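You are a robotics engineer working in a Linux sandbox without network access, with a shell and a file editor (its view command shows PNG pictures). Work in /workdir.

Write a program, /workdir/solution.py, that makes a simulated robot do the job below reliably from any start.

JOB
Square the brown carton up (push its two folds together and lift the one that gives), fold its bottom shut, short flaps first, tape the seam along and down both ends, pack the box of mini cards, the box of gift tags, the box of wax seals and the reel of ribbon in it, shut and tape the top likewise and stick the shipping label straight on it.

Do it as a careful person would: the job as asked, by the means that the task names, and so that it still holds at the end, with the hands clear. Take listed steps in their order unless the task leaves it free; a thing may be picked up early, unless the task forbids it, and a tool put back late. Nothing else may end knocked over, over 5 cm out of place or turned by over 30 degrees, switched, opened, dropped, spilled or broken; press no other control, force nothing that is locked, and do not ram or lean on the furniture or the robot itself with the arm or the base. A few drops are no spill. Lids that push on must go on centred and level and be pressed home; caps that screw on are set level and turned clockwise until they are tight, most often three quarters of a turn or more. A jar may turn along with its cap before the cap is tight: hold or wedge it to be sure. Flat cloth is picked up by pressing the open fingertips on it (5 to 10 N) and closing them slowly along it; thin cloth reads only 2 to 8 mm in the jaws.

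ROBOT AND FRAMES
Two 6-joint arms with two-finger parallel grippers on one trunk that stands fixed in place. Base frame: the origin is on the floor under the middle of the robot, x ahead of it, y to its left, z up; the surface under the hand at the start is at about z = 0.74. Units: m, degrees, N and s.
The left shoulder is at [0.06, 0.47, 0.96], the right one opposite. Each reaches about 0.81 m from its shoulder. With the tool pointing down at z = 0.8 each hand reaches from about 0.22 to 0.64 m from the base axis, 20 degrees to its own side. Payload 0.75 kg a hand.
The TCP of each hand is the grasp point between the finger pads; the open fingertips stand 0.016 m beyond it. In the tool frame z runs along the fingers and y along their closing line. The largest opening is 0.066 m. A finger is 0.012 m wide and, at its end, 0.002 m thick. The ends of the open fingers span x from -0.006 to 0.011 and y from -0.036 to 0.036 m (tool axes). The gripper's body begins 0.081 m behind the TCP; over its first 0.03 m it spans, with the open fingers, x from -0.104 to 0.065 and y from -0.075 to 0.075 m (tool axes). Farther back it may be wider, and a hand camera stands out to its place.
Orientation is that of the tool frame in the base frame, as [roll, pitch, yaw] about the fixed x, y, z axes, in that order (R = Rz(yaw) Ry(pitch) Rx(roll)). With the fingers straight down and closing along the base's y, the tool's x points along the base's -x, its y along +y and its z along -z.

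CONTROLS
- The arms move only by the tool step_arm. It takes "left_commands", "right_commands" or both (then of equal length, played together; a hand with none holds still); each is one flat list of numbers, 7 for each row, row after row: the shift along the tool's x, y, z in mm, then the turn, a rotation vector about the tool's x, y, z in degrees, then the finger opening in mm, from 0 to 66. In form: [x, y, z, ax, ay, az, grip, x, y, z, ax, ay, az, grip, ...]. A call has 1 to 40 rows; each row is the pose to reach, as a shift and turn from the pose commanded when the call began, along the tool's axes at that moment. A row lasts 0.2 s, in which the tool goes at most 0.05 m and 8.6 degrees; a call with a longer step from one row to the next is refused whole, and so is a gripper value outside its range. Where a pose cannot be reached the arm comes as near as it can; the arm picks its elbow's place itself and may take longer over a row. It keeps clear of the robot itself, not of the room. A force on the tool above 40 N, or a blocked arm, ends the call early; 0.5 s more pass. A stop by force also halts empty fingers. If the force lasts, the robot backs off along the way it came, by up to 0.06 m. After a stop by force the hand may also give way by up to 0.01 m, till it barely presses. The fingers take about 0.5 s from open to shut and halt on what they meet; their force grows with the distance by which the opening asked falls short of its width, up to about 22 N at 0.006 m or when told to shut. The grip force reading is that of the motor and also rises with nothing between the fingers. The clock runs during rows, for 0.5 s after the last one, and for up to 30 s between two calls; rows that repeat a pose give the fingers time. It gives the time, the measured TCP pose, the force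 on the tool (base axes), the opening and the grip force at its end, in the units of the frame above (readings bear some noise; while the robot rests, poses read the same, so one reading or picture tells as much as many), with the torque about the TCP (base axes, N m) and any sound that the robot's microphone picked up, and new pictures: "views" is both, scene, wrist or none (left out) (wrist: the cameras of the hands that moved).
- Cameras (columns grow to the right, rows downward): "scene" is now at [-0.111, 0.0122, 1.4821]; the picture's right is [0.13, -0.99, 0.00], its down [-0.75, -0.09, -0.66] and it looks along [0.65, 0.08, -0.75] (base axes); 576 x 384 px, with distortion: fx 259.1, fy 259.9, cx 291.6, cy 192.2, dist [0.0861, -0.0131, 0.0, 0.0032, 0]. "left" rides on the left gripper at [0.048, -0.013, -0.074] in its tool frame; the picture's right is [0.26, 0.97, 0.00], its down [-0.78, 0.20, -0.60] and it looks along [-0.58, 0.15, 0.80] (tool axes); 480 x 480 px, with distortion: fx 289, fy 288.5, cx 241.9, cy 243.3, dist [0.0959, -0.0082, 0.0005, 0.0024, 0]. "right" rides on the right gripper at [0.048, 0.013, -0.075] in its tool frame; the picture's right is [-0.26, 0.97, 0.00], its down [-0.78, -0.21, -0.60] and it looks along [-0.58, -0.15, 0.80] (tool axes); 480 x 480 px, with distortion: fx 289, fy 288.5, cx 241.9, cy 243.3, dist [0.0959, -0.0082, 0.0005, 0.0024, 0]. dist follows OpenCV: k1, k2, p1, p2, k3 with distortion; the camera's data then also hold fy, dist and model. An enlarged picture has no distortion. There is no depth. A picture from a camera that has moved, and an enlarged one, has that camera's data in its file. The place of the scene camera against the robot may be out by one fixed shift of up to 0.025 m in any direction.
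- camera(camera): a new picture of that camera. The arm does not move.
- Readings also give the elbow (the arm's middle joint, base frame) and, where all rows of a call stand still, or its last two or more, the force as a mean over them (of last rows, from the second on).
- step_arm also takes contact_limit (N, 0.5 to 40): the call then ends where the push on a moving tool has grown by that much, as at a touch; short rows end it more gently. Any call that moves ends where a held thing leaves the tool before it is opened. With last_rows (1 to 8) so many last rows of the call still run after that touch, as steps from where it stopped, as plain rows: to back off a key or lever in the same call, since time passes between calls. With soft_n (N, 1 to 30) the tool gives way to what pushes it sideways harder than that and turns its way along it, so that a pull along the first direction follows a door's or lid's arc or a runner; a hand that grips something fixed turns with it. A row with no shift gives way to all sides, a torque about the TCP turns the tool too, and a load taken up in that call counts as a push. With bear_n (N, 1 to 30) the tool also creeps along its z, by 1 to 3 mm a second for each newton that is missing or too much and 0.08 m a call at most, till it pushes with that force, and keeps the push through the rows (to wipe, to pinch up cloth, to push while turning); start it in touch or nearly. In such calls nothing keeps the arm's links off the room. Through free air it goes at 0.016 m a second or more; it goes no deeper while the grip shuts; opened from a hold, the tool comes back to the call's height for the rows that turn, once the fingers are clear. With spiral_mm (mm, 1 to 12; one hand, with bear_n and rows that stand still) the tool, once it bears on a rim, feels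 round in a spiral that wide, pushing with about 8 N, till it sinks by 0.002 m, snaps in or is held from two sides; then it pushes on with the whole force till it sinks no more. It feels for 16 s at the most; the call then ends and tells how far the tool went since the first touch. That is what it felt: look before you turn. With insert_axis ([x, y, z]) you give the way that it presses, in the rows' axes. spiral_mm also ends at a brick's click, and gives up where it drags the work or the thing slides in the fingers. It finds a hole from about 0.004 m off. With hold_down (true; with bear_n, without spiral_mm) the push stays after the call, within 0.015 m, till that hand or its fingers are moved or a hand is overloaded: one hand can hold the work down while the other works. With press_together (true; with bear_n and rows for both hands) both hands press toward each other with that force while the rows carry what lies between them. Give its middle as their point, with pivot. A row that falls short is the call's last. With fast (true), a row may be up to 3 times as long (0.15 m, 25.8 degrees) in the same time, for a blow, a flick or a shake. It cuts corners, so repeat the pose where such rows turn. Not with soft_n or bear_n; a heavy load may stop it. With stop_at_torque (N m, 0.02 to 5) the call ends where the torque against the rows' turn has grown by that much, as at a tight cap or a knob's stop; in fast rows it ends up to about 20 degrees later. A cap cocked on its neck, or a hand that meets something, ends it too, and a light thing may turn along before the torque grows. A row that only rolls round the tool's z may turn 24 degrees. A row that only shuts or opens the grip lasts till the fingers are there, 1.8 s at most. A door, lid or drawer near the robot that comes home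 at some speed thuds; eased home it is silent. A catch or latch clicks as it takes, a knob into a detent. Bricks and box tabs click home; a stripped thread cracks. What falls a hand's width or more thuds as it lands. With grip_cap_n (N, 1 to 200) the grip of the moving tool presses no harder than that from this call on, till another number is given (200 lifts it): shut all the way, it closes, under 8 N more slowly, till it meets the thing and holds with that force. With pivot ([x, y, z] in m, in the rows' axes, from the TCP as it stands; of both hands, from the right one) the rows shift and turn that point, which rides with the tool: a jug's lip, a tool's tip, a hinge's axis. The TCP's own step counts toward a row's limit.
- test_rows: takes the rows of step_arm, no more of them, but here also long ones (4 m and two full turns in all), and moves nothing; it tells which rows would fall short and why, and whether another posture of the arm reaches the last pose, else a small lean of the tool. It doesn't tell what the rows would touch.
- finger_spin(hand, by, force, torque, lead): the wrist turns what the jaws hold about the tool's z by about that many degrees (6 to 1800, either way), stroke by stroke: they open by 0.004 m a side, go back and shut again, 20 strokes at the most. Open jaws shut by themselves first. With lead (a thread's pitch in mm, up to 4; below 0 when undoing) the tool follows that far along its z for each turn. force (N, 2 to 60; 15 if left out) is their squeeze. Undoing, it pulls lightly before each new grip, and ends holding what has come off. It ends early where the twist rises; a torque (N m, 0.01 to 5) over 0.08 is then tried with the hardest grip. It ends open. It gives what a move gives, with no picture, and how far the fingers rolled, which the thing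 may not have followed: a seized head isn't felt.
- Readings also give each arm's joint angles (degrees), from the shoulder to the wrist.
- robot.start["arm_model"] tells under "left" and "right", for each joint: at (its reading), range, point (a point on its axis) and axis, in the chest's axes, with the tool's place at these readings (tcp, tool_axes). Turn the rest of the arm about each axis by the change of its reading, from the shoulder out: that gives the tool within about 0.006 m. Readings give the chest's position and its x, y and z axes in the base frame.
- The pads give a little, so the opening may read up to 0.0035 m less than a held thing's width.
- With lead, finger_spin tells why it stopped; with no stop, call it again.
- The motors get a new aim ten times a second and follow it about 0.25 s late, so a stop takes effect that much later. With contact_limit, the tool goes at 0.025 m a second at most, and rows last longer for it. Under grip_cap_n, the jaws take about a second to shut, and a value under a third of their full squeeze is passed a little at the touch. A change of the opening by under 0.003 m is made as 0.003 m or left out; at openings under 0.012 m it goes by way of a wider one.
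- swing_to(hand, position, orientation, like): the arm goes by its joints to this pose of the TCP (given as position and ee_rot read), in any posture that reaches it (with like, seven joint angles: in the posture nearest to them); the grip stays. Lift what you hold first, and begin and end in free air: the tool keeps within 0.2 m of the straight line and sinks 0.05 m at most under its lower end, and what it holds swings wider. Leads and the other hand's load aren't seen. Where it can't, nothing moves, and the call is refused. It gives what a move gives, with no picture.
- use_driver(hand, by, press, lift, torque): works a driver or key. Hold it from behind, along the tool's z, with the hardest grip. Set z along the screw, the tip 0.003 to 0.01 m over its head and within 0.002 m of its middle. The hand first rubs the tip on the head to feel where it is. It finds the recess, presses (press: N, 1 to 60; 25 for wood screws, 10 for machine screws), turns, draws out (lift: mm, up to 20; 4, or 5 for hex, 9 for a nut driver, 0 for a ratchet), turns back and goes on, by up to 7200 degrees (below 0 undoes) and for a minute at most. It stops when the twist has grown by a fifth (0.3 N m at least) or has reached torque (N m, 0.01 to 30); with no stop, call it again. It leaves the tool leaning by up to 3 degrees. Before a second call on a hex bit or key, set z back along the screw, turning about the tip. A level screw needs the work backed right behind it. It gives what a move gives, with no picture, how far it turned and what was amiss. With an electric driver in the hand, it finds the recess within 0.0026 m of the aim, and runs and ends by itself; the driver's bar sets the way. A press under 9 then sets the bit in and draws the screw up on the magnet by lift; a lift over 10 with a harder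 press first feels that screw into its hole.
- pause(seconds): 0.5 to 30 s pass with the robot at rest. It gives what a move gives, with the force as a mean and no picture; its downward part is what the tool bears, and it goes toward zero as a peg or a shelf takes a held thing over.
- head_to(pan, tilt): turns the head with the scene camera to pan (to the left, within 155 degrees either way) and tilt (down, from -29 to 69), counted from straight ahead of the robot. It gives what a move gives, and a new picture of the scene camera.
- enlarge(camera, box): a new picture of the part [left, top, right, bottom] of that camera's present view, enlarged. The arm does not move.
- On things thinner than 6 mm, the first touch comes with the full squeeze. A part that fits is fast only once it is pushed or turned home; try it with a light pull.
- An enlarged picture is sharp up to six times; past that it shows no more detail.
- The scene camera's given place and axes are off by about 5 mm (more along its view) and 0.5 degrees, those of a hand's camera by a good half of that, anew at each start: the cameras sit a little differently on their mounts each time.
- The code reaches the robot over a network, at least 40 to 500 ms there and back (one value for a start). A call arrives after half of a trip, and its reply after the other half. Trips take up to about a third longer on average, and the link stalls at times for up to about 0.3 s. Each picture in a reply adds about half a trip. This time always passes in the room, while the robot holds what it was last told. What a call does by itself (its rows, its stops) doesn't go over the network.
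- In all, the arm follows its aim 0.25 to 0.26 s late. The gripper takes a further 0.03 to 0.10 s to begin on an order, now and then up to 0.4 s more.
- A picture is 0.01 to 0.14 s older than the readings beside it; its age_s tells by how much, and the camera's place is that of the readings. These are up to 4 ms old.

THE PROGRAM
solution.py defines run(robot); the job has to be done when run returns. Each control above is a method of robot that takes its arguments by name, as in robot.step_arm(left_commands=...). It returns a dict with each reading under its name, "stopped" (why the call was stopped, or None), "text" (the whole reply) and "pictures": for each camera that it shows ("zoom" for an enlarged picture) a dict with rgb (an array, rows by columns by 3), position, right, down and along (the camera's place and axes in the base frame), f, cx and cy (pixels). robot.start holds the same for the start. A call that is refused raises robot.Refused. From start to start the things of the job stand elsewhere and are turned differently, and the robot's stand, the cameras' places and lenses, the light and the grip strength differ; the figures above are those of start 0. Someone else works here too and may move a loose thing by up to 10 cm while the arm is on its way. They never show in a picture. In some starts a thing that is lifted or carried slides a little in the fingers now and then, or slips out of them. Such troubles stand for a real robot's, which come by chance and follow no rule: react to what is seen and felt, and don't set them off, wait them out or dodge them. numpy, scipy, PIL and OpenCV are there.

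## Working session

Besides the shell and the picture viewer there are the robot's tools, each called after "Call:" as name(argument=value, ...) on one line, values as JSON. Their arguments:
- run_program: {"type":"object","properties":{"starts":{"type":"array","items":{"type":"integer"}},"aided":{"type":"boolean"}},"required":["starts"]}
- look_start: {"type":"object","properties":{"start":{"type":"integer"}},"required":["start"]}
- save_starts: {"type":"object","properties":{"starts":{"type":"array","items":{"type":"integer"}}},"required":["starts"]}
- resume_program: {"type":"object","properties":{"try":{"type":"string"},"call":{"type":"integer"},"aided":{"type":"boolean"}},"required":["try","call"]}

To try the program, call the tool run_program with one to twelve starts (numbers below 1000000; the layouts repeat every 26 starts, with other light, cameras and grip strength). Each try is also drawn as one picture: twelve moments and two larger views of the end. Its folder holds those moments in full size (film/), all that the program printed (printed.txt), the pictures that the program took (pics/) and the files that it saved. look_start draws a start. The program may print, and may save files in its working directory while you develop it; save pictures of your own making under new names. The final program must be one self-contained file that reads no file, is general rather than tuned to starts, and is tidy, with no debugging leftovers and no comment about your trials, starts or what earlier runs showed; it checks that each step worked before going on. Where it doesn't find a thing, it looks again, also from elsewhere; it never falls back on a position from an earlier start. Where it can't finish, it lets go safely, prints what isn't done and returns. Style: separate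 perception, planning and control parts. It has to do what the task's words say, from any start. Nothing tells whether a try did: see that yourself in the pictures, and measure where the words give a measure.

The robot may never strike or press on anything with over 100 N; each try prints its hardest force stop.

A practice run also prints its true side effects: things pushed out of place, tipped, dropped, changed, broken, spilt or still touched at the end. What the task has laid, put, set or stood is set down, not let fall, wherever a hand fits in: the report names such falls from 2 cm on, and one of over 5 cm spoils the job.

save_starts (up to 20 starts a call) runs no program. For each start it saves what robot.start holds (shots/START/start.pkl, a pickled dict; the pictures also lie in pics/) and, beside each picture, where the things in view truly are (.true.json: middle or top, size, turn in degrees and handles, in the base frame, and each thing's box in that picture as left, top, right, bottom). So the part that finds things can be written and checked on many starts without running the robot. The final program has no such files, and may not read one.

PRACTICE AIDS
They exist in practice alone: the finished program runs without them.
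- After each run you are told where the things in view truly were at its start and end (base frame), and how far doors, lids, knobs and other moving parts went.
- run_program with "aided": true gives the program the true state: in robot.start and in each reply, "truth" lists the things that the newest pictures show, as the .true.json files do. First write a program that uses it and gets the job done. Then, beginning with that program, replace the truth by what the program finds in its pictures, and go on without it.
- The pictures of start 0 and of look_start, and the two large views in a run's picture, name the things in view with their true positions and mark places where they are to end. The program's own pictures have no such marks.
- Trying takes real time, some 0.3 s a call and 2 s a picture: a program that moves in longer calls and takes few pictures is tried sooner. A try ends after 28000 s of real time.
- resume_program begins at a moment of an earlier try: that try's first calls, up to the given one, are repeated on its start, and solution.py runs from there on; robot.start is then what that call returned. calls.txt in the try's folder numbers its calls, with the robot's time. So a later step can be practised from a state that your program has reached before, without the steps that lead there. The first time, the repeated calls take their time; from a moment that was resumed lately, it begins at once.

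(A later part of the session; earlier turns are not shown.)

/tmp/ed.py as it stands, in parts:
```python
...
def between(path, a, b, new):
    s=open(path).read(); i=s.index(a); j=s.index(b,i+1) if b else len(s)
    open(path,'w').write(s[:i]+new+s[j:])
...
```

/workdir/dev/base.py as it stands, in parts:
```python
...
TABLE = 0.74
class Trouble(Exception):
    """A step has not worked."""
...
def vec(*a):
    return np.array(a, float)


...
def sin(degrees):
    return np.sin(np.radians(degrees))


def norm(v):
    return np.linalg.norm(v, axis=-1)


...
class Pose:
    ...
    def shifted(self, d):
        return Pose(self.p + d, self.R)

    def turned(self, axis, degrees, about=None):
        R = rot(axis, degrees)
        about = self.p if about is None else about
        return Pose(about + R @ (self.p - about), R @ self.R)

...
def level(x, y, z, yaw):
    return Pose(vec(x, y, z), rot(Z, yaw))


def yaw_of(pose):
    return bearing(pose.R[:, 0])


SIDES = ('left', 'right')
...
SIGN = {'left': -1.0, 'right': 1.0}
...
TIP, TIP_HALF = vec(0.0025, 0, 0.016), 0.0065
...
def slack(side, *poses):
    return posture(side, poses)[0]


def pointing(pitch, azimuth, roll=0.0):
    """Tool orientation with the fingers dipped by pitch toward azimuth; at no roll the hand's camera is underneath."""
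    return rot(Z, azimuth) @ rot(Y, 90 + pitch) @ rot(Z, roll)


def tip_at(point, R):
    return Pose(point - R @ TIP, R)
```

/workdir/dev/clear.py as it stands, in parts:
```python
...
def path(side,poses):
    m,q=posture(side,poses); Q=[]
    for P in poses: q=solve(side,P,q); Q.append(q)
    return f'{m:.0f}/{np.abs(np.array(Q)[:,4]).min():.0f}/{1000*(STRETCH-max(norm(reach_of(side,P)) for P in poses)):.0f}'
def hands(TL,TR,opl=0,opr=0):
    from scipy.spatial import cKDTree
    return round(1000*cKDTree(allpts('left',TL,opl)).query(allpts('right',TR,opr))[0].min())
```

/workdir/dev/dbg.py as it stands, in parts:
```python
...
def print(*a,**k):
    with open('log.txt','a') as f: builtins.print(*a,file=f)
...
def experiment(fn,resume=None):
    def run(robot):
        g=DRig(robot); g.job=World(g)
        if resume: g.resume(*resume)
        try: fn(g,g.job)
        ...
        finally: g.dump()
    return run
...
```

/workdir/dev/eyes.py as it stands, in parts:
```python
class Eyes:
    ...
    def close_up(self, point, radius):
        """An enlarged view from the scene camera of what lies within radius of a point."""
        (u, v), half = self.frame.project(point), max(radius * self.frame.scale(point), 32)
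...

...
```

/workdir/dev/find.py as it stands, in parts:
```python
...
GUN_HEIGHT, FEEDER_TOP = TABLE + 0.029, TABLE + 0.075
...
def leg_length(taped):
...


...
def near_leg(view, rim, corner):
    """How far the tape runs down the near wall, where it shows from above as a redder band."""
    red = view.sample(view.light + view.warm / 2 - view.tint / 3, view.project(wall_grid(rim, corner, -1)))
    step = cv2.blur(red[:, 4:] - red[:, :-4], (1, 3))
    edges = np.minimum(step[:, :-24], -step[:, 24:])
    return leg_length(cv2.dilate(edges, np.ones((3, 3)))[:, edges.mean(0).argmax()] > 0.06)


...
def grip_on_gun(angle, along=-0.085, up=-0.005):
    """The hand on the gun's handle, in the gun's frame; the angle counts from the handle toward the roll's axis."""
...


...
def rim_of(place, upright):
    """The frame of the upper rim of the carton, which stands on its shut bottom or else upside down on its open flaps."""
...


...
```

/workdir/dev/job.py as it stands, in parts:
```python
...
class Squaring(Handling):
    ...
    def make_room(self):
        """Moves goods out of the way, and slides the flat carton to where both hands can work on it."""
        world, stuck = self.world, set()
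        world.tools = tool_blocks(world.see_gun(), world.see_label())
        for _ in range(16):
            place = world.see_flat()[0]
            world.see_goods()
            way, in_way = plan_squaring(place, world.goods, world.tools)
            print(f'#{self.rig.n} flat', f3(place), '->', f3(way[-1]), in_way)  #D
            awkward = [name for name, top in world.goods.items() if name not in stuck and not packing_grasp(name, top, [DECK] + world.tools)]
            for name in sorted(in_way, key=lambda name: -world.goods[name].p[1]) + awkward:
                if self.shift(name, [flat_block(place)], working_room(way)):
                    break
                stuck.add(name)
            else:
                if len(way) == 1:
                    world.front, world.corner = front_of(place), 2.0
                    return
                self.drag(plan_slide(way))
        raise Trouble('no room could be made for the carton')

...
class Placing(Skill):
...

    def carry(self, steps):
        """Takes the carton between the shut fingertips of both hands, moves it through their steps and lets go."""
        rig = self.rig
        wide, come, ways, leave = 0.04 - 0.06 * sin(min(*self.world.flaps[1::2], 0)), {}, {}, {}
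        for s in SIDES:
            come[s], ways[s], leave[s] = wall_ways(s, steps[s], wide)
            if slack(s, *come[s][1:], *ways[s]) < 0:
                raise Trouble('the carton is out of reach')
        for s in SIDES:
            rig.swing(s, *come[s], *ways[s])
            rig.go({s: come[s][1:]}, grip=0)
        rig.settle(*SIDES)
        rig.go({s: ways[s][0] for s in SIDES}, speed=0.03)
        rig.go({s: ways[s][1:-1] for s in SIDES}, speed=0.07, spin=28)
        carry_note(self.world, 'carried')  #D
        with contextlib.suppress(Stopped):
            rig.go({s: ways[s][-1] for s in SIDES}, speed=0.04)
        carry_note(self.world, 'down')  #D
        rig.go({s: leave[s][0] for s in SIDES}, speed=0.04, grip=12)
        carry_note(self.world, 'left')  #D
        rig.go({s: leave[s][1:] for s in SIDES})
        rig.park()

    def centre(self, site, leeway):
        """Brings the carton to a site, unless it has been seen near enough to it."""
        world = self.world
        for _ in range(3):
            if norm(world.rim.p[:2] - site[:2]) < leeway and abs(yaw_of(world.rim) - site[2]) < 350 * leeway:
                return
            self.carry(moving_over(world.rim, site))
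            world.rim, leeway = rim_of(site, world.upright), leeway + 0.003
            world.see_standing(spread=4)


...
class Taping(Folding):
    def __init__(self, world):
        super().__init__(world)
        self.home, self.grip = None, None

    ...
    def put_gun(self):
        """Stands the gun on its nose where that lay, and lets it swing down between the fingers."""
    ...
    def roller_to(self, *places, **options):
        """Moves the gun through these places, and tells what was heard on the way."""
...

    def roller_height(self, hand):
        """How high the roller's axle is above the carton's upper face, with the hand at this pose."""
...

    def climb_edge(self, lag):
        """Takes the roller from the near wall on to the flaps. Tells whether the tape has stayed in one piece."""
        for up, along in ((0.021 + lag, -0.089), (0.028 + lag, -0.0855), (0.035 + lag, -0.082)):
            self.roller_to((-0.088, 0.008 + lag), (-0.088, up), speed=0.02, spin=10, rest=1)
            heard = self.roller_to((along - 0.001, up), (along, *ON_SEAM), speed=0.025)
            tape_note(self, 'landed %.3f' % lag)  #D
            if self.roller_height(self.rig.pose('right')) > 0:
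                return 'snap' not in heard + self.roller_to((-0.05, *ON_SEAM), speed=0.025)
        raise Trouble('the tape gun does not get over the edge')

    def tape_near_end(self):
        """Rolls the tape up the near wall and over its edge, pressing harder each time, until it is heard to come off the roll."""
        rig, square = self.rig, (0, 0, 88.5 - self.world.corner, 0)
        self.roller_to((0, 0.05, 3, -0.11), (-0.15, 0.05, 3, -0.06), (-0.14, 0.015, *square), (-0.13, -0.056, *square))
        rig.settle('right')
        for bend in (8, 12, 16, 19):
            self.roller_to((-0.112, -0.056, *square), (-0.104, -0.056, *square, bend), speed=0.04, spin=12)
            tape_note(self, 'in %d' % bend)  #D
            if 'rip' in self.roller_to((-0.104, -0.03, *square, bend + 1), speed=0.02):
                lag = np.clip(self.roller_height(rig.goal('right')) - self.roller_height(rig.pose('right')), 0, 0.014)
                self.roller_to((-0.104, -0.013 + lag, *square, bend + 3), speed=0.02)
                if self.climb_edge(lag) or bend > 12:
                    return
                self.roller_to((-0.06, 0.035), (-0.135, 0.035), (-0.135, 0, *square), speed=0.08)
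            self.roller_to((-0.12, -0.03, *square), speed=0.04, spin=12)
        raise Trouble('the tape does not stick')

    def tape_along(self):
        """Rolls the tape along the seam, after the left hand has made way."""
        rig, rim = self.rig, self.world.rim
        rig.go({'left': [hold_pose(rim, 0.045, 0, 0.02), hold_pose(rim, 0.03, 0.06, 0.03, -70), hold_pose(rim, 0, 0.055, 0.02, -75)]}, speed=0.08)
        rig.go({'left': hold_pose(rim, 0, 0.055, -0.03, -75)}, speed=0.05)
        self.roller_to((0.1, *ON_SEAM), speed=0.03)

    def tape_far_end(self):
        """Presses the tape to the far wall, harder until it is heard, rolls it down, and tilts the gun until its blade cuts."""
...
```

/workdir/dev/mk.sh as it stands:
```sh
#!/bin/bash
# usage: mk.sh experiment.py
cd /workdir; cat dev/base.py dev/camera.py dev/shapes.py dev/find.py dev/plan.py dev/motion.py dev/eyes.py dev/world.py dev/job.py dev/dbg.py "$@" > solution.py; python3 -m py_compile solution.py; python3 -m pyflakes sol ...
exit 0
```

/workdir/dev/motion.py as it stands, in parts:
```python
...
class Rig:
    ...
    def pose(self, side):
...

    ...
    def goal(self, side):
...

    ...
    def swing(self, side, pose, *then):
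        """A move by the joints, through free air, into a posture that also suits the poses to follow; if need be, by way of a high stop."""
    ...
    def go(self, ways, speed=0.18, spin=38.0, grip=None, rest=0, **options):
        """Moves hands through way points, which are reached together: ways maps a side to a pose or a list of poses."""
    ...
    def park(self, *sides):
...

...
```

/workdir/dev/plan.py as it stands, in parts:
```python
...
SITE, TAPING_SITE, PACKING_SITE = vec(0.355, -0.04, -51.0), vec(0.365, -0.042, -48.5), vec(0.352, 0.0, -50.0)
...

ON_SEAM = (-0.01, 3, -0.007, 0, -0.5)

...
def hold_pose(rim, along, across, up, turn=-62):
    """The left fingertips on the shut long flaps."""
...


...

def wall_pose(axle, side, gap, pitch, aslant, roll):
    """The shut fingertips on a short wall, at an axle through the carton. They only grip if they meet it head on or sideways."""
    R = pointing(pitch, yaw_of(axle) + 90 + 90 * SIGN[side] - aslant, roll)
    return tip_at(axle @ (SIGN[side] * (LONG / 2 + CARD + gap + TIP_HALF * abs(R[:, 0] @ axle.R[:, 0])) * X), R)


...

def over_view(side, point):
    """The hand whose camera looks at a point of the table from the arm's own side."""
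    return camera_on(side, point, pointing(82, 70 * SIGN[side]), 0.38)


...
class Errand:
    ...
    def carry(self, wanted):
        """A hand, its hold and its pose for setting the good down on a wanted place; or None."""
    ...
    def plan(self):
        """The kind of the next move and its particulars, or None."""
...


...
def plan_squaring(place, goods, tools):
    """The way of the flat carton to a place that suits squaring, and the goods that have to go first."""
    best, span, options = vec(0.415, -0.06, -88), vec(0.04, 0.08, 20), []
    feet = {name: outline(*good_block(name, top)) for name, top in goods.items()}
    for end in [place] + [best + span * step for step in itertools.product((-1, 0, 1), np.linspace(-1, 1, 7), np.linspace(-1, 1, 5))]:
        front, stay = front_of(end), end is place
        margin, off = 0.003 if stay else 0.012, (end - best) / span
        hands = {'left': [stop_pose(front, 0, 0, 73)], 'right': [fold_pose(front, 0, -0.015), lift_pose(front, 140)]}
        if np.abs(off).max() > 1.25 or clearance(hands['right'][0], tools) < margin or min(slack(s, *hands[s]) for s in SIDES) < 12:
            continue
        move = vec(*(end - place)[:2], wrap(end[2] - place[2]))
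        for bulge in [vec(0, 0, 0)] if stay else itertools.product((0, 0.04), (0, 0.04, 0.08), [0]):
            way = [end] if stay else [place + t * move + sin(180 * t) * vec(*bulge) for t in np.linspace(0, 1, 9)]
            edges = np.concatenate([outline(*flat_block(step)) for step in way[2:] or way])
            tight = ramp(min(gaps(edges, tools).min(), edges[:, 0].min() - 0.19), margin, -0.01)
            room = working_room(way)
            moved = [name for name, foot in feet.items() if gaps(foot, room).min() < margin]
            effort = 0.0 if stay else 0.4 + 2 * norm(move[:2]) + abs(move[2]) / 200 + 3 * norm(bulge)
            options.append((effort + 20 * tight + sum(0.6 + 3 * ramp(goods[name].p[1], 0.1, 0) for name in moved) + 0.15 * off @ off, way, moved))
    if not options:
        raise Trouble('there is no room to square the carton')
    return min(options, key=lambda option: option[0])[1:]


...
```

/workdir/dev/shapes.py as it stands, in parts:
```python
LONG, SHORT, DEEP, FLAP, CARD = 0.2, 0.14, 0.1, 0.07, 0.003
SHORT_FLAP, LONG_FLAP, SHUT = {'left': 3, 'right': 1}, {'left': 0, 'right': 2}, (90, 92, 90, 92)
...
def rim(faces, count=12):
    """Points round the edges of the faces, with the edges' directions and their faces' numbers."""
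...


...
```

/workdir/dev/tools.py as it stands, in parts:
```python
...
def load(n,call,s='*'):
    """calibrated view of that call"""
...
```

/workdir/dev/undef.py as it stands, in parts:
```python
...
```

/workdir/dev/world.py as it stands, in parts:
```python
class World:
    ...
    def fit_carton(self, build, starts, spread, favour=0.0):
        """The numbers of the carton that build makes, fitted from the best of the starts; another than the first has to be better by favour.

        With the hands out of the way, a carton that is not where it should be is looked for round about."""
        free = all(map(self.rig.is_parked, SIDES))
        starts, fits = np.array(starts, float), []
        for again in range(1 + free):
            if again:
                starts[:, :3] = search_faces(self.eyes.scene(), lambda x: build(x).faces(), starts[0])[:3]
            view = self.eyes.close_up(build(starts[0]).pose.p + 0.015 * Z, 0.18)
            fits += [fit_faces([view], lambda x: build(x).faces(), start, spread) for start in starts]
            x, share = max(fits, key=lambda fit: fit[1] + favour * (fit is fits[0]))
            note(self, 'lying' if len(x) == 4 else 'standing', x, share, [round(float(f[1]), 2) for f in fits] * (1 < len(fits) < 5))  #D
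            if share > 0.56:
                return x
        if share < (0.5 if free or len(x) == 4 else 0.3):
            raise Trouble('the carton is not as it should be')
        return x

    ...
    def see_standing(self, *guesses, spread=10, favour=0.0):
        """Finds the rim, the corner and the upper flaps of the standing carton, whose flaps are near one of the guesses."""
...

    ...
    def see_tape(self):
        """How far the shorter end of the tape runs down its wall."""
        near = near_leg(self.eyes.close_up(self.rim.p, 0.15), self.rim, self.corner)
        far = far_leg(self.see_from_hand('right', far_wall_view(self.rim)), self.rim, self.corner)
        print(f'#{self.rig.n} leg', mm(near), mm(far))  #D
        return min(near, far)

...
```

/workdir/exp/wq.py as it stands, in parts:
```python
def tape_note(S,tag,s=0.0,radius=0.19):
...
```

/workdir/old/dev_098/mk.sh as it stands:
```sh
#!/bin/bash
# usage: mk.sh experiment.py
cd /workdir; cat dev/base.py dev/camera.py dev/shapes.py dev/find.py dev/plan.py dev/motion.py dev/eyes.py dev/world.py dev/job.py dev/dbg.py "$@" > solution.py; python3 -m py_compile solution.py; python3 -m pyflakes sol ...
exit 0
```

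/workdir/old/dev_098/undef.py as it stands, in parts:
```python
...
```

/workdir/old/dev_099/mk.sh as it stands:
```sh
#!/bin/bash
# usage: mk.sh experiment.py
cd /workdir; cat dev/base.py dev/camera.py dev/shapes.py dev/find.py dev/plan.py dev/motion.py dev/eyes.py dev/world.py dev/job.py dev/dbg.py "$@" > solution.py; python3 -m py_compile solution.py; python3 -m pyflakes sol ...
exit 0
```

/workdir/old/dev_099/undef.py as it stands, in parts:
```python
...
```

```bash
cd /workdir && python3 - <<'E'
import sys; sys.path.insert(0,'dev'); from ed import *
sub(F,'''    step = cv2.blur(red[:, 4:] - red[:, :-4], (1, 3))
    edges = np.minimum(step[:, :-24], -step[:, 24:])
    return leg_length(cv2.dilate(edges, np.ones((3, 3)))[:, edges.mean(0).argmax()] > 0.06)''','''    step, spread = cv2.blur(red[:, 4:] - red[:, :-4], (1, 3)), np.ones((3, 5))
    edges = np.minimum(cv2.dilate(step, spread)[:, :-25], cv2.dilate(-step, spread)[:, 25:])
    return leg_length(edges[:, edges.mean(0).argmax()] > 0.07)''')
# planning: both holds on the carton
between(P,'def wall_pose(','def over_view(','''def wall_pose(axle, side, distance, pitch, aslant, roll):
    """The shut fingertips so far out on an axle through the carton. They only grip if they meet a wall head on or sideways."""
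    R = pointing(pitch, yaw_of(axle) + 90 + 90 * SIGN[side] - aslant, roll)
    return tip_at(axle @ (SIGN[side] * (distance + CARD + TIP_HALF * abs(R[:, 0] @ axle.R[:, 0])) * X), R)


def wall_ways(steps, span, flaps=(0,)):
    """Each hand's ways past the flaps to a wall, with the carton through its steps of an axle and angles, and up again.

    None, if they are out of reach."""
    wide, ways = 0.04 - 0.06 * sin(min(*flaps, 0)), {}
    for s in SIDES:
        come, leave = ([wall_pose(axle, s, span / 2 + gap, *angles).shifted(up * Z) for gap, up in ((wide, 0.12), (wide - 0.01, 0.04), (0.016, 0))]
                       for axle, *angles in (steps[s][0], steps[s][-1]))
        ways[s] = come, [wall_pose(axle, s, span / 2 - 0.012, *angles) for axle, *angles in steps[s]], leave[::-1]
    return ways if all(slack(s, *come[1:], *way) > 0 for s, (come, way, _) in ways.items()) else None


def moving_over(rim, flaps, site):
    """The hands' ways that take the standing carton to a site: by its short walls if they reach, or else by its long ones."""
    def ways(turn, span, flaps, aslant, roll):
        start, end = (pose.turned(Z, turn).shifted(-0.028 * Z) for pose in (rim, level(*site[:2], rim.p[2], site[2])))
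        axles = start, start.shifted(0.014 * Z), end.shifted(0.014 * Z), end.shifted(0.002 * Z)
        return wall_ways(dict.fromkeys(SIDES, [(axle, 33, aslant, roll) for axle in axles]), span, flaps)
    return ways(0, LONG, flaps[1::2], 36, 14) or ways(-90, SHORT, flaps[::2], -36, -14)


def turning_over(rim):
    """The hands' ways that roll the carton from upside down to upright."""
    steps = [(0.093, -90), *((0.155, roll) for roll in range(-90, 91, 15)), (0.105, 90), (0.084, 90)]
    return wall_ways({s: [(level(*rim.p[:2], TABLE + height, yaw_of(rim)), 10, 0, roll * SIGN[s]) for height, roll in steps] for s in SIDES}, LONG)


''')
between(J,'    def carry(self, steps):','        for s in SIDES:\n            rig.swing(s, *come[s], *ways[s])','''    def carry(self, plan):
        """Takes the carton between the shut fingertips of both hands, moves it and lets go."""
        if plan is None:
            raise Trouble('the carton is out of reach')
        rig = self.rig
        come, ways, leave = ({s: plan[s][part] for s in SIDES} for part in range(3))
''')
sub(J,'self.carry(moving_over(world.rim, site))','self.carry(moving_over(world.rim, world.flaps, site))')
# hysteresis
sub(P,'''        margin, off = 0.003 if stay else 0.012, (end - best) / span''','''        margin, ease, off = *((0.003, 8) if stay else (0.012, 12)), (end - best) / span''')
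sub(P,'''min(slack(s, *hands[s]) for s in SIDES) < 12:''','''min(slack(s, *hands[s]) for s in SIDES) < ease:''')
sub(J,'''                if len(way) == 1:''','''                if norm((way[-1] - place) * (1, 1, 0.002)) < 0.005:''')
sub(W,'''        if share < (0.5 if free or len(x) == 4 else 0.3):''','''        if share < (0.5 if free else 0.45 if len(x) == 4 else 0.3):''')
# seam ladder
sub(P,'ON_SEAM = (-0.01, 3, -0.007, 0, -0.5)','ON_SEAM = (3, -0.007, 0, -0.5)')
sub(J,'self.home, self.grip = None, None','self.home, self.grip, self.depth = None, None, 0.0')
between(J,'    def climb_edge(self, lag):','    def tape_near_end','''    def roll(self, along):
        """Rolls along the seam. Tells whether tape was heard to come off the roll; if not, the roller bears down harder from then on."""
        heard = self.roller_to((along, -self.depth, *ON_SEAM), speed=0.028)
        tape_note(self, 'roll %.3f %s' % (self.depth, heard))  #D
        if 'rip' not in heard and self.depth < 0.03:
            self.depth += 0.01
            self.roller_to((along, -self.depth, *ON_SEAM), speed=0.028)
        return 'rip' in heard and 'snap' not in heard

    def climb_edge(self, lag):
        """Takes the roller from the near wall on to the flaps. Tells whether the tape has come along in one piece."""
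        self.depth = 0.012
        for up, along in ((0.021 + lag, -0.089), (0.028 + lag, -0.0855), (0.035 + lag, -0.082)):
            self.roller_to((-0.088, 0.008 + lag), (-0.088, up), speed=0.02, spin=10, rest=1)
            heard = self.roller_to((along - 0.001, up), (along, -self.depth, *ON_SEAM), speed=0.025)
            tape_note(self, 'landed %.3f' % lag)  #D
            if self.roller_height(self.rig.pose('right')) > 0:
                return 'snap' not in heard and (self.roll(-0.052) or self.roll(-0.036))
        raise Trouble('the tape gun does not get over the edge')

''')
sub(J,'''        self.roller_to((0.1, *ON_SEAM), speed=0.03)''','''        for along in (0.01, 0.055, 0.1):
            self.roll(along)''')
E
grep -n "ON_SEAM" dev/*.py; grep -n "def plan_squaring" -A26 dev/plan.py | grep -n "wrap(end"; dev/mk.sh exp/wq.py; python3 dev/undef.py; cat exp/t5.py; cat > /tmp/legs3.py <<'E'
import pickle,cv2,numpy as np
o=[]
for n,s,c,red in pickle.load(open('/tmp/reds.pkl','rb')):
    step, spread = cv2.blur(red[:, 4:] - red[:, :-4], (1, 3)), np.ones((3, 5))
    edges = np.minimum(cv2.dilate(step, spread)[:, :-25], cv2.dilate(-step, spread)[:, 25:])
    e=edges[:, edges.mean(0).argmax()]
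    o.append((round(float(e[:12].min()),2),n,s,c,9+2*int(np.argmin(np.append(e>0.07,False)))))
print(sorted(o)[:14], sorted(x[-1] for x in o))
E
python3 /tmp/legs3.py
```

```text
dev/job.py:426:        heard = self.roller_to((along, -self.depth, *ON_SEAM), speed=0.028)
dev/job.py:430:            self.roller_to((along, -self.depth, *ON_SEAM), speed=0.028)
dev/job.py:438:            heard = self.roller_to((along - 0.001, up), (along, -self.depth, *ON_SEAM), speed=0.025)
dev/plan.py:130:ON_SEAM = (3, -0.007, 0, -0.5)
11:399-        move = vec(*(end - place)[:2], wrap(end[2] - place[2]))
undefined []
def main(g,J):
    whole(g,J,first='turn')
run=experiment(main,('090_start46',265))
[(0.0, 96, 58, 726, 9), (0.0, 99, 84, 1120, 9), (0.0, 99, 84, 1268, 9), (0.01, 96, 62, 238, 9), (0.01, 96, 62, 312, 9), (0.01, 99, 84, 1337, 9), (0.13, 96, 57, 607, 89), (0.13, 96, 64, 616, 89), (0.14, 96, 58, 441, 63), (0.14, 96, 60, 601, 89), (0.15, 96, 63, 266, 59), (0.15, 99, 82, 628, 89), (0.16, 96, 60, 281, 59), (0.16, 96, 62, 628, 89)] [9, 9, 9, 9, 9, 9, 55, 57, 57, 57, 57, 57, 59, 59, 59, 59, 59, 59, 59, 59, 59, 59, 59, 59, 59, 59, 59, 59, 61, 61, 61, 61, 61, 61, 61, 61, 61, 61, 63, 63, 63, 89, 89, 89, 89, 89, 89, 89, 89, 89, 89, 89, 89, 89, 89, 89, 89, 89, 89, 89, 89, 89, 89, 89, 89, 89, 89, 89, 89]
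```

```bash
cd /workdir && cat > /tmp/legs4.py <<'E'
import pickle,cv2,numpy as np
np.set_printoptions(linewidth=260)
for n,s,c,red in pickle.load(open('/tmp/reds.pkl','rb')):
    if (s,c) in ((84,1120),(84,1337),(83,576)):
        print(s,c)
        for r in (2,10,20,30,38): print(np.round(100*(red[r]-np.median(red[r]))).astype(int)[::2])
E
python3 /tmp/legs4.py; grep -B3 "leg 9" runs/099_start84/log.txt | cut -c1-200
```

```text
83 576
[ -8  -9  -8 -10  -9 -11 -11 -13 -10   1  13  11  12  12  14  13  14  16  14  17  15   9  -2  -2  -1   0   0   0   0   1]
[ -8 -10  -6  -9  -8 -10 -10 -13 -12   1  13  13  12  14  14  15  14  16  15  14  17  12  -2  -2  -2   0  -1   0   1   1]
[ -6  -8  -6  -7  -6  -9  -8 -10  -8   2  13  15  13  13  14  13  13  14  14  16  14   9  -1  -2  -1  -1  -1   0   1   1]
[-10 -10  -6 -11  -7  -9  -9  -9  -9   4  13  15  13  16  16  15  16  15  16  14  17  12   0  -4  -1  -2   0   0   0   0]
[ -9 -11  -9  -8  -9 -10  -7  -9  -6   4  17  19  18  17  18  17  19  19  19  19  21  17   0  -2  -5  -3  -1  -2  -1   1]
84 1120
[ -9 -10  -8 -12 -10 -10  -9  -9   2  13  13  13  13  12  11  14  13  12  13  15  14   8  -5  -8  -7  -6  -4  -3   0   1]
[ -8 -13  -8 -15  -9 -10  -9 -10  -1  11  11  13  13  11  10  11  12  12  12  12  13  10  -4  -5  -1  -2  -1  -1   1   0]
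[-11 -12 -10  -9  -8  -9 -11  -8   2  11  10  10  12  11  11  12  10  11  10  11  13   8  -2  -4  -2  -3  -2  -2   0  -4]
[-19 -21 -17 -20 -14 -15 -14 -11  -3   6   9   8  10   9  11  10  11  11  10  14  14   9  -3  -3  -2  -4   0  -3   1  -1]
[-60 -50 -43 -42 -30 -35 -27 -25  -9   0   5   4   8   8   9  10  10  12  12  14  12  10  -5  -3  -1  -2   3  -1   0  -2]
84 1337
[ -8 -10  -9 -11 -12  -7 -10  -9   2  11  11  11  11  11  10  12  13  13  10  14  12  10   0  -7  -9  -9  -4  -8  -3   0]
[-13 -13 -13 -13 -13 -10 -12 -11  -4   8   8   8   7  10   9   8   7  10  10  12  12   6  -3  -4  -4  -4   0  -1   0  -2]
[-11 -12 -12 -12 -10 -11 -10 -11  -1  10  10  10  10  10   9   9   8  11   9  12  12   8  -6  -2  -2  -5   1   0  -2  -2]
[-20 -17 -15 -14 -13 -14 -12 -10  -2   9   9   9   7   9  13  12  11  12  13  14  12  10  -2  -3  -4  -2   0  -3   1   0]
[-82 -49 -45 -40 -33 -32 -26 -24 -11   0   4   6   5   7   6  10   9  11  11  12  10  10  -1  -2  -4  -3  -1   0   4   0]
  #1104 step_arm stopped=None ['heard: snap']
#1106 grip 0.6 [30.6283 -0.097  -0.0093]
#1115 standing [0.3672, -0.0393] [-50.3, 88.1, 90.0, 92.0, 90.1, 92.0] 0.71 [0.71, 0.5] TRUE
#1120 leg 9.0 89.0
--
  #1250 step_arm stopped=None ['heard: snap']
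#1252 grip 0.6 [32.6151 -0.0912 -0.0095]
#1263 standing [0.3667, -0.0409] [-50.6, 88.1, 90.0, 92.0, 90.1, 92.0] 0.71 [0.71, 0.5] TRUE
#1268 leg 9.0 89.0
--
  #1322 step_arm stopped=None ['heard: snap']
#1324 grip 0.59 [33.5085 -0.0897 -0.0084]
#1332 standing [0.3666, -0.0408] [-50.7, 88.1, 90.0, 92.0, 90.1, 92.0] 0.72 [0.72, 0.5] TRUE
#1337 leg 9.0 89.0
```

```bash
cd /workdir && python3 - <<'E'
import pickle,numpy as np
print([(s,c,int(np.isnan(r).sum()),np.flatnonzero(np.isnan(r).any(1))[:1]) for n,s,c,r in pickle.load(open('/tmp/reds.pkl','rb')) if np.isnan(r).any()])
import sys; sys.path.insert(0,'dev'); from ed import *
sub(F,"edges[:, edges.mean(0).argmax()] > 0.07","edges[:, edges[:20].mean(0).argmax()] > 0.07")
sub(W,"near_leg(self.eyes.close_up(self.rim.p, 0.15)","near_leg(self.eyes.close_up(self.rim.p - 0.02 * Z, 0.15)")
E
sed -i 's/edges.mean(0)/edges[:20].mean(0)/' /tmp/legs3.py; python3 /tmp/legs3.py
cat > exp/t85.py <<'E'
def main(g,J):
    T=Taping(J); T.grip=grip_on_gun(41.0899,-0.0974,-0.0084); T.home=level(0.4076,-0.3239,GUN_HEIGHT,3.5)
    T.depth=0.010
    T.roller_to((-0.09, 0.021), (-0.089, -T.depth, *ON_SEAM), speed=0.025); tape_note(T,'landed')
    print(T.roll(-0.052) or T.roll(-0.036)); tape_note(T,'rolled')
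    T.tape_along(); tape_note(T,'along'); T.tape_far_end(); T.put_gun()
    g.go({'left': [g.goal('left').shifted(0.06 * Z), hold_pose(J.rim, 0, 0.07, 0.08, -75)]}); g.park('left')
    J.see_standing(SHUT, (45, 92, 45, 92), spread=3); J.see_tape()
    T.centre(vec(0.39,0.03,-25),0.005)
    for site in (vec(0.41,0.03,-15),TAPING_SITE):
        print('short hold', wall_ways(dict.fromkeys(SIDES,[(J.rim.shifted(-0.028*Z),33,36,14)]),LONG) is not None)
        T.centre(site,0.013)
run=experiment(main,('099_start85',541))
E
dev/mk.sh exp/t85.py; python3 dev/undef.py; sed -n 538,545p runs/099_start85/calls.txt | cut -c1-150
python3 - <<'E'
exec(open('/workdir/dev/tools.py').read())
for yaw in (-130,-110,-90,-70,-50,-35,-21,-10,0,20,40):
    print(yaw,[''.join('S' if wall_ways(dict.fromkeys(SIDES,[(rim_of((x,y,yaw),True).shifted(-0.028*Z),33,36,14)]),LONG) else 'L' if moving_over(rim_of((x,y,yaw),True),np.zeros(4),TAPING_SITE) else '.' for y in (-0.15,-0.1,-0.05,0,0.05,0.1,0.15)) for x in (0.3,0.35,0.4,0.45,0.5)])
E
```

```text
[(84, 1120, 1, array([39])), (84, 1268, 1, array([39])), (84, 1337, 1, array([39]))]
[(0.0, 96, 58, 726, 9), (0.01, 96, 62, 238, 9), (0.01, 96, 62, 312, 9), (0.13, 96, 57, 607, 89), (0.13, 96, 64, 616, 89), (0.13, 99, 84, 1268, 83), (0.14, 96, 58, 441, 63), (0.14, 96, 60, 601, 89), (0.14, 99, 84, 1337, 83), (0.15, 96, 63, 266, 59), (0.15, 99, 82, 628, 89), (0.15, 99, 84, 1120, 83), (0.16, 96, 60, 281, 59), (0.16, 96, 62, 628, 89)] [9, 9, 9, 55, 57, 57, 57, 57, 57, 59, 59, 59, 59, 59, 59, 59, 59, 59, 59, 59, 59, 59, 59, 59, 59, 61, 61, 61, 61, 61, 61, 61, 61, 61, 61, 63, 63, 63, 83, 83, 83, 89, 89, 89, 89, 89, 89, 89, 89, 89, 89, 89, 89, 89, 89, 89, 89, 89, 89, 89, 89, 89, 89, 89, 89, 89, 89, 89, 89]
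undefined []
538 948.2 s step_arm
539 950.2 s step_arm
540 951.9 s step_arm
541 955.6 s step_arm
542 957.9 s step_arm
543 960.3 s step_arm
544 963.0 s step_arm
545 964.6 s step_arm
-130 ['....SSS', '.....SS', '.......', '.......', '.......']
-110 ['.SSSSSS', '..SSSSS', '...SSSS', '......S', '.......']
-90 ['SSSSSSS', 'SSSSSSS', 'SSSSSSS', '..SSSSS', '...SSSS']
-70 ['SSSSSSS', 'SSSSSSS', 'SSSSSSS', 'SSSSSSS', 'SSSSSSS']
-50 ['SSSSSSS', 'SSSSSSS', 'SSSSSSS', 'SSSSSSL', 'SSSSSLL']
-35 ['SSSSSSS', 'SSSSSSS', 'SSSSSLL', 'SSSLLLL', '.LLLLLL']
-21 ['SSSSSSL', 'SSSSLLL', 'SSLLLLL', 'LLLLLLL', 'LLLLLL.']
-10 ['SSSSLLL', 'SSLLLLL', 'LLLLLLL', 'LLLLLL.', 'LLLLL..']
0 ['SSLLLLL', 'LLLLLLL', 'LLLLLL.', 'LLLLL..', 'LLL....']
20 ['LLLLLL.', 'LLLLL..', 'LLL....', 'L......', '.......']
40 ['LLLL...', 'LL.....', '.......', '.......', '.......']
```

Call:
resume_program(try="099_start85", call=541, aided=true)

```text
start 85: the program ran to its end; ended at 1077 s after 65 calls; force stops 0; side effects: none; picture: runs/100_start85/film.png
truly, at the start (base frame, m): brown carton middle [0.356, 0.004, 0.741], turned -72.0 degrees; box of mini cards middle [0.376, 0.352, 0.757], turned -80.0 degrees; brown carton inside top [0.314, -0.01, 0.813], turned -72.0 degrees; box of gift tags middle [0.461, 0.294, 0.754], turned -86.0 degrees; box of wax seals middle [0.586, 0.317, 0.755], turned 143.0 degrees; reel of ribbon middle [0.383, 0.209, 0.754], turned 164.0 degrees; shipping label middle [0.673, -0.206, 0.815], turned -83.0 degrees; pack of tissue paper middle [0.485, 0.5, 0.748], turned 2.0 degrees; brown carton left bottom flap middle [0.269, 0.007, 0.747], turned to 0.0 degrees (shut 90.0, open 0.0); brown carton front bottom flap middle [0.275, -0.023, 0.741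], turned to 0.0 degrees (shut 90.0, open 0.0); brown carton left wall middle [0.346, 0.033, 0.747], turned to 2.0 degrees (shut 90.0, open 0.0); brown carton back bottom flap middle [0.319, -0.155, 0.75], turned to 0.0 degrees (shut 90.0, open 0.0); brown carton back wall middle [0.4, -0.128, 0.75], turned to 178.0 degrees (shut 90.0, open 0.0); brown carton left top flap middle [0.424, 0.059, 0.747], turned to 0.0 degrees (shut 90.0, open 0.0); brown carton front top flap middle [0.437, 0.032, 0.741], turned to 0.0 degrees (shut 90.0, open 0.0); brown carton back top flap middle [0.481, -0.101, 0.75], turned to 0.0 degrees (shut 90.0, open 0.0)
truly, at the end (base frame, m): brown carton middle [0.424, 0.095, 0.791], turned -29.0 degrees; box of mini cards middle [0.366, 0.042, 0.763], turned -118.0 degrees; box of gift tags middle [0.425, 0.01, 0.76], turned -122.0 degrees; box of wax seals middle [0.41, 0.056, 0.792], turned -120.0 degrees; shipping label middle [0.673, -0.206, 0.815], turned -83.0 degrees; blue tape gun middle [0.397, -0.328, 0.769], turned 3.0 degrees; pack of backing boards middle [0.45, -0.545, 0.749], turned -2.0 degrees; pack of tissue paper middle [0.485, 0.5, 0.748], turned 2.0 degrees; brown carton left top flap middle [0.335, 0.064, 0.839], turned to 88.6 degrees (shut 90.0, open 0.0); brown carton front top flap middle [0.411, 0.072, 0.865], turned to 47.7 degrees (shut 90.0, open 0.0)
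truly, parts that move: brown carton left bottom flap turns from 90 (shut) to 0 (open) degrees: 0 at the start, 0 to 161.4 on the way, 89.7 at the end; brown carton front bottom flap turns from 90 (shut) to 0 (open) degrees: 0 at the start, 0 to 90.4 on the way, 90 at the end; brown carton left wall turns from 90 (shut) to 0 (open) degrees: 2 at the start, 2 to 135 on the way, 87.6 at the end; brown carton back bottom flap turns from 90 (shut) to 0 (open) degrees: 0 at the start, -6.2 to 90.4 on the way, 90 at the end; brown carton back wall turns from 90 (shut) to 0 (open) degrees: 178 at the start, 45 to 178 on the way, 92.4 at the end; brown carton left top flap turns from 90 (shut) to 0 (open) degrees: 0 at the start, -67 to 144.7 on the way, 88.6 at the end; brown carton front top flap turns from 90 (shut) to 0 (open) degrees: 0 at the start, -103.7 to 90.4 on the way, 47.7 at the end; brown carton back top flap turns from 90 (shut) to 0 (open) degrees: 0 at the start, -96.6 to 90.4 on the way, 49.5 at the end
```

```bash
cd /workdir; cut -c1-220 runs/100_start85/log.txt; ls runs/100_start85/pic | tr '\n' ' '
```

```text
#543 landed kin roller [-87.5, 0.2, 7.2] w 0.0218 F [-9.0, 17.0, 9.0] carton [333.6, -75.4] -51.9 bb=90.0 bt=49.6 fb=90.0 ft=90.4 TRUE roller [-84.5, 73.0, 9.7] beta 2.2 side -0.0 turn 2.7
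#545 roll 0.010  kin roller [-57.2, -0.6, 7.9] w 0.0218 F [-8.0, 15.0, 8.0] carton [333.6, -75.4] -51.9 bb=90.1 bt=49.6 fb=90.0 ft=90.4 TRUE roller [-55.4, 73.8, 9.0] beta 3.0 side -0.0 turn 2.8
#548 roll 0.020  kin roller [-50.5, 2.2, 8.2] w 0.0219 F [-9.0, 13.0, 10.0] carton [333.6, -75.4] -51.9 bb=90.1 bt=49.6 fb=90.1 ft=90.4 TRUE roller [-51.7, 71.2, 9.6] beta 5.0 side 0.0 turn 0.1
False
#550 rolled kin roller [-50.0, 7.7, 8.5] w 0.0219 F [-7.0, 12.0, 16.0] carton [333.6, -75.4] -51.9 bb=90.1 bt=49.6 fb=90.1 ft=90.4 TRUE roller [-53.8, 71.2, 9.1] beta 5.8 side 0.0 turn 0.3
#554 roll 0.030  kin roller [9.9, -7.7, -27.4] w 0.0218 F [-7.0, 19.0, -1.0] carton [326.6, -80.7] -49.5 bt=49.5 fb=90.0 ft=47.8 TRUE roller [17.6, 105.7, -25.3] beta 1.7 side 5.0 turn -0.9
#556 roll 0.030  kin roller [52.3, -8.0, -28.3] w 0.0218 F [-5.0, 19.0, -1.0] carton [326.6, -80.7] -49.5 bt=49.5 fb=90.0 ft=47.8 TRUE roller [59.8, 107.0, -26.5] beta 2.1 side 5.0 turn 0.9
#558 roll 0.030  kin roller [97.8, -8.4, -28.3] w 0.0218 F [-2.0, 19.0, -1.0] carton [326.6, -81.7] -49.5 bt=49.5 fb=90.0 ft=47.8 TRUE roller [103.0, 106.9, -27.1] beta 2.7 side 5.0 turn -1.0
#559 along kin roller [97.8, -8.4, -28.3] w 0.0218 F [-2.0, 19.0, -1.0] carton [326.6, -81.7] -49.5 bt=49.5 fb=90.0 ft=47.8 TRUE roller [103.0, 106.9, -27.1] beta 2.7 side 5.0 turn -1.0
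#567 pressed 0.073 kin roller [75.2, -2.4, 2.9] w 0.0219 F [15.0, 18.0, -10.0] carton [326.6, -81.7] -49.5 bt=49.5 fb=90.0 ft=47.8 TRUE roller [77.2, 110.5, -10.8] beta 66.4 side 2.0 turn -3.2
#569 down kin roller [75.0, -2.2, -30.0] w 0.0219 F [2.0, 2.0, 1.0] carton [326.6, -81.7] -49.5 fb=90.0 ft=47.8 TRUE roller [76.7, 109.5, -43.8] beta 65.9 side 2.0 turn -2.7
#573 grip 0.49 [18.1594 -0.0995 -0.0047]
#582 standing [0.4134, -0.0155] [-46.5, 89.2, 90.0, 92.0, 90.0, 92.0] 0.1 [0.1, 0.08] TRUE 0.3266 -0.0817 -49.5 87.6 bt=49.5 rt=92.0
#584 standing [0.3278, -0.0817] [-49.3, 88.8, 45.7, 92.0, 45.6, 92.0] 0.64 [0.1, 0.08, 0.59, 0.64] TRUE 0.3266 -0.0817 -49.5 87.6 bt=49.5 rt=92.0
#589 leg 9.0 9.0
#599 carried centre [392.3, 29.5, 792.0] yaw -26.1 roll 0.0 dip -0.0 tips [-101.8, -5.0, 31.3] [105.4, -3.7, 28.8]
#601 down centre [392.3, 29.5, 791.0] yaw -26.1 roll 0.0 dip -0.0 tips [-101.5, -3.7, 24.1] [105.5, -3.2, 24.3]
  !! #602 right beyond reach by 0.005
  #602 step_arm stopped=None ['right hand out of reach, approached as far as the arm can: row 3 (row 3: joint 2 at its end (1 is at the shoul']
FAILED Stopped('an arm was stopped: out of reach') ['centre:1707', 'carry:1696', 'go:1227', 'play:2167', 'play:1214', 'check:1192']
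wall 175 s, sim 1076.9 calls 606
543_zoom.png 545_zoom.png 548_zoom.png 550_zoom.png 554_zoom.png 556_zoom.png 558_zoom.png 559_zoom.png 567_zoom.png 569_zoom.png 573_zoom.png 582_zoom.png 583_scene.png 584_zoom.png 585_zoom.png 588_right.png 599_zoom.png 601_zoom.png 
```

```bash
cd /workdir && cat > exp/t85.py <<'E'
def main(g,J):
    T=Taping(J); T.grip=grip_on_gun(41.0899,-0.0974,-0.0084); T.home=level(0.4076,-0.3239,GUN_HEIGHT,3.5)
    T.put_gun()
    g.go({'left': [g.goal('left').shifted(0.06 * Z), hold_pose(J.rim, 0, 0.07, 0.08, -75)]}); g.park('left')
    J.see_standing(SHUT, (45, 92, 45, 92), spread=3)
    def long_hold(site):
        start, end = (pose.turned(Z, -90).shifted(-0.028 * Z) for pose in (J.rim, level(*site[:2], J.rim.p[2], site[2])))
        axles = start, start.shifted(0.014 * Z), end.shifted(0.014 * Z), end.shifted(0.002 * Z)
        T.carry(wall_ways(dict.fromkeys(SIDES, [(axle, 33, -36, -14) for axle in axles]), SHORT, J.flaps[::2]))
        J.rim=rim_of(site,True); J.see_standing(spread=4)
    T.centre(vec(0.37,0.0,-32),0.005)
    long_hold(vec(0.41,0.03,-18))
    T.centre(TAPING_SITE,0.013)
    long_hold(vec(0.38,0.0,0))
    T.centre(TAPING_SITE,0.013)
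run=experiment(main,('099_start85',541))
E
dev/mk.sh exp/t85.py; python3 dev/undef.py
```

```text
undefined []
```

Call:
resume_program(try="099_start85", call=541, aided=true)

```text
start 85: the program ran to its end; ended at 1158 s after 122 calls; force stops 0; side effects: none; picture: runs/101_start85/film.png
truly, at the start (base frame, m): brown carton middle [0.356, 0.004, 0.741], turned -72.0 degrees; box of mini cards middle [0.376, 0.352, 0.757], turned -80.0 degrees; brown carton inside top [0.314, -0.01, 0.813], turned -72.0 degrees; box of gift tags middle [0.461, 0.294, 0.754], turned -86.0 degrees; box of wax seals middle [0.586, 0.317, 0.755], turned 143.0 degrees; reel of ribbon middle [0.383, 0.209, 0.754], turned 164.0 degrees; shipping label middle [0.673, -0.206, 0.815], turned -83.0 degrees; pack of tissue paper middle [0.485, 0.5, 0.748], turned 2.0 degrees; brown carton left bottom flap middle [0.269, 0.007, 0.747], turned to 0.0 degrees (shut 90.0, open 0.0); brown carton front bottom flap middle [0.275, -0.023, 0.741], turned to 0.0 degrees (shut 90.0, open 0.0); brown carton left wall middle [0.346, 0.033, 0.747], turned to 2.0 degrees (shut 90.0, open 0.0); brown carton back bottom flap middle [0.319, -0.155, 0.75], turned to 0.0 degrees (shut 90.0, open 0.0); brown carton back wall middle [0.4, -0.128, 0.75], turned to 178.0 degrees (shut 90.0, open 0.0); brown carton left top flap middle [0.424, 0.059, 0.747], turned to 0.0 degrees (shut 90.0, open 0.0); brown carton front top flap middle [0.437, 0.032, 0.741], turned to 0.0 degrees (shut 90.0, open 0.0); brown carton back top flap middle [0.481, -0.101, 0.75], turned to 0.0 degrees (shut 90.0, open 0.0)
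truly, at the end (base frame, m): brown carton middle [0.411, 0.014, 0.791], turned -45.0 degrees; box of gift tags middle [0.388, -0.068, 0.76], turned -138.0 degrees; box of wax seals middle [0.386, -0.02, 0.792], turned -136.0 degrees; shipping label middle [0.673, -0.206, 0.815], turned -83.0 degrees; blue tape gun middle [0.399, -0.328, 0.769], turned 5.0 degrees; pack of backing boards middle [0.45, -0.545, 0.749], turned -2.0 degrees; brown carton back top flap middle [0.329, -0.075, 0.869], turned to 38.4 degrees (shut 90.0, open 0.0); pack of tissue paper middle [0.485, 0.5, 0.748], turned 2.0 degrees
truly, parts that move: brown carton left bottom flap turns from 90 (shut) to 0 (open) degrees: 0 at the start, 0 to 89.7 on the way, 89.7 at the end; brown carton front bottom flap turns from 90 (shut) to 0 (open) degrees: 0 at the start, 0 to 90 on the way, 89.9 at the end; brown carton left wall turns from 90 (shut) to 0 (open) degrees: 2 at the start, 2 to 87.6 on the way, 87.6 at the end; brown carton back bottom flap turns from 90 (shut) to 0 (open) degrees: 0 at the start, 0 to 0 on the way, 0 at the end; brown carton back wall turns from 90 (shut) to 0 (open) degrees: 178 at the start, 92.4 to 178 on the way, 92.4 at the end; brown carton left top flap turns from 90 (shut) to 0 (open) degrees: 0 at the start, 0 to 90 on the way, 88.6 at the end; brown carton front top flap turns from 90 (shut) to 0 (open) degrees: 0 at the start, 0 to 90.3 on the way, 47.6 at the end; brown carton back top flap turns from 90 (shut) to 0 (open) degrees: 0 at the start, 0 to 49.6 on the way, 38.4 at the end
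```

```bash
cd /workdir; cut -c1-220 runs/101_start85/log.txt
```

```text
#543 grip 0.48 [17.5962 -0.0995 -0.0046]
#553 standing [0.3784, -0.0341] [-47.3, 89.4, 45.0, 92.0, 45.0, 92.0] 0.18 [0.07, 0.18] TRUE 0.3336 -0.0754 -51.9 87.6 bt=38.1 rt=92.0
#555 standing [0.3348, -0.0761] [-51.6, 88.5, 89.8, 92.0, 90.0, 92.0] 0.63 [0.07, 0.18, 0.63, 0.63] TRUE 0.3336 -0.0754 -51.9 87.6 bt=38.1 rt=92.0
#564 carried centre [371.3, -0.4, 800.2] yaw -33.2 roll 0.2 dip 0.8 tips [-101.3, -1.9, 19.8] [105.9, 2.2, 22.1]
#566 down centre [370.8, -0.7, 791.0] yaw -32.7 roll 0.0 dip -0.0 tips [-101.9, -1.4, 20.3] [105.6, 1.4, 23.3]
#568 left centre [371.3, 1.5, 791.0] yaw -36.1 roll 0.0 dip -0.0 tips [-121.6, -7.6, 23.4] [119.5, 9.7, 21.2]
#572 standing [0.3739, 0.0005] [-35.5, 88.5, 89.9, 92.0, 90.0, 92.0] 0.66  TRUE
#582 carried centre [371.8, -2.5, 802.7] yaw -32.7 roll 2.9 dip 1.9 tips [-102.3, -1.5, 21.8] [105.2, -0.1, 22.6]
#584 down centre [370.8, -1.7, 793.3] yaw -32.7 roll 0.2 dip 0.8 tips [-102.7, -1.8, 20.7] [104.6, -0.9, 21.9]
#586 left centre [369.8, 1.2, 791.0] yaw -35.6 roll 0.0 dip -0.0 tips [-120.9, -7.1, 24.2] [119.2, 6.9, 25.7]
#590 standing [0.3723, 0.0013] [-35.4, 88.5, 90.0, 92.0, 90.0, 92.0] 0.66  TRUE
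#600 carried centre [411.9, 35.3, 800.3] yaw -21.2 roll -0.5 dip -0.2 tips [2.0, 73.0, 23.7] [2.5, -73.9, 19.1]
#602 down centre [411.9, 35.3, 791.3] yaw -21.2 roll -0.5 dip -0.2 tips [1.9, 73.3, 24.5] [2.3, -73.6, 20.4]
#604 left centre [406.5, 31.4, 791.0] yaw -15.7 roll 0.0 dip -0.0 tips [6.4, 89.4, 26.4] [-3.0, -90.9, 23.1]
#608 standing [0.409, 0.0311] [-15.6, 88.1, 90.2, 92.0, 90.1, 92.0] 0.64  TRUE
#618 carried centre [366.9, -36.7, 802.5] yaw -51.5 roll 1.2 dip 0.5 tips [0.4, 75.5, 25.0] [3.5, -72.4, 19.0]
#620 down centre [365.9, -36.7, 792.0] yaw -51.5 roll 0.0 dip -0.0 tips [0.8, 75.3, 23.4] [5.2, -72.7, 18.6]
#622 left centre [362.1, -39.2, 791.0] yaw -46.6 roll 0.0 dip -0.0 tips [6.1, 88.8, 24.5] [1.2, -90.9, 26.2]
#626 standing [0.3643, -0.0403] [-46.6, 88.5, 90.1, 92.0, 90.1, 92.0] 0.64  TRUE
#636 carried centre [382.7, 2.5, 798.8] yaw -3.4 roll 0.7 dip -1.7 tips [1.2, 73.0, 22.3] [1.3, -73.8, 20.0]
#638 down centre [381.9, 1.5, 792.0] yaw -4.0 roll 0.0 dip -0.0 tips [1.5, 73.4, 22.6] [3.4, -73.4, 19.2]
#640 left centre [378.4, 0.6, 791.0] yaw 1.1 roll 0.0 dip -0.0 tips [4.1, 88.8, 28.3] [-3.0, -89.3, 22.5]
#644 standing [0.3795, 0.0018] [1.3, 89.6, 90.3, 92.0, 90.6, 92.0] 0.51  TRUE
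#646 standing [0.3795, 0.0017] [1.2, 89.6, 90.4, 92.0, 90.7, 92.0] 0.52 [0.51, 0.52] TRUE
#655 carried centre [365.3, -36.2, 803.9] yaw -51.1 roll -1.0 dip 1.5 tips [4.4, 75.5, 20.7] [3.6, -72.2, 19.6]
#657 down centre [364.6, -37.7, 792.5] yaw -49.5 roll -0.4 dip 0.4 tips [3.8, 75.2, 21.0] [2.2, -72.8, 18.9]
#659 left centre [362.2, -38.2, 791.0] yaw -45.4 roll 0.0 dip -0.0 tips [10.5, 87.9, 24.5] [-0.5, -91.1, 27.1]
#663 standing [0.3641, -0.0395] [-45.2, 88.5, 90.3, 92.0, 90.8, 92.0] 0.64  TRUE
wall 401 s, sim 1157.4 calls 663
```

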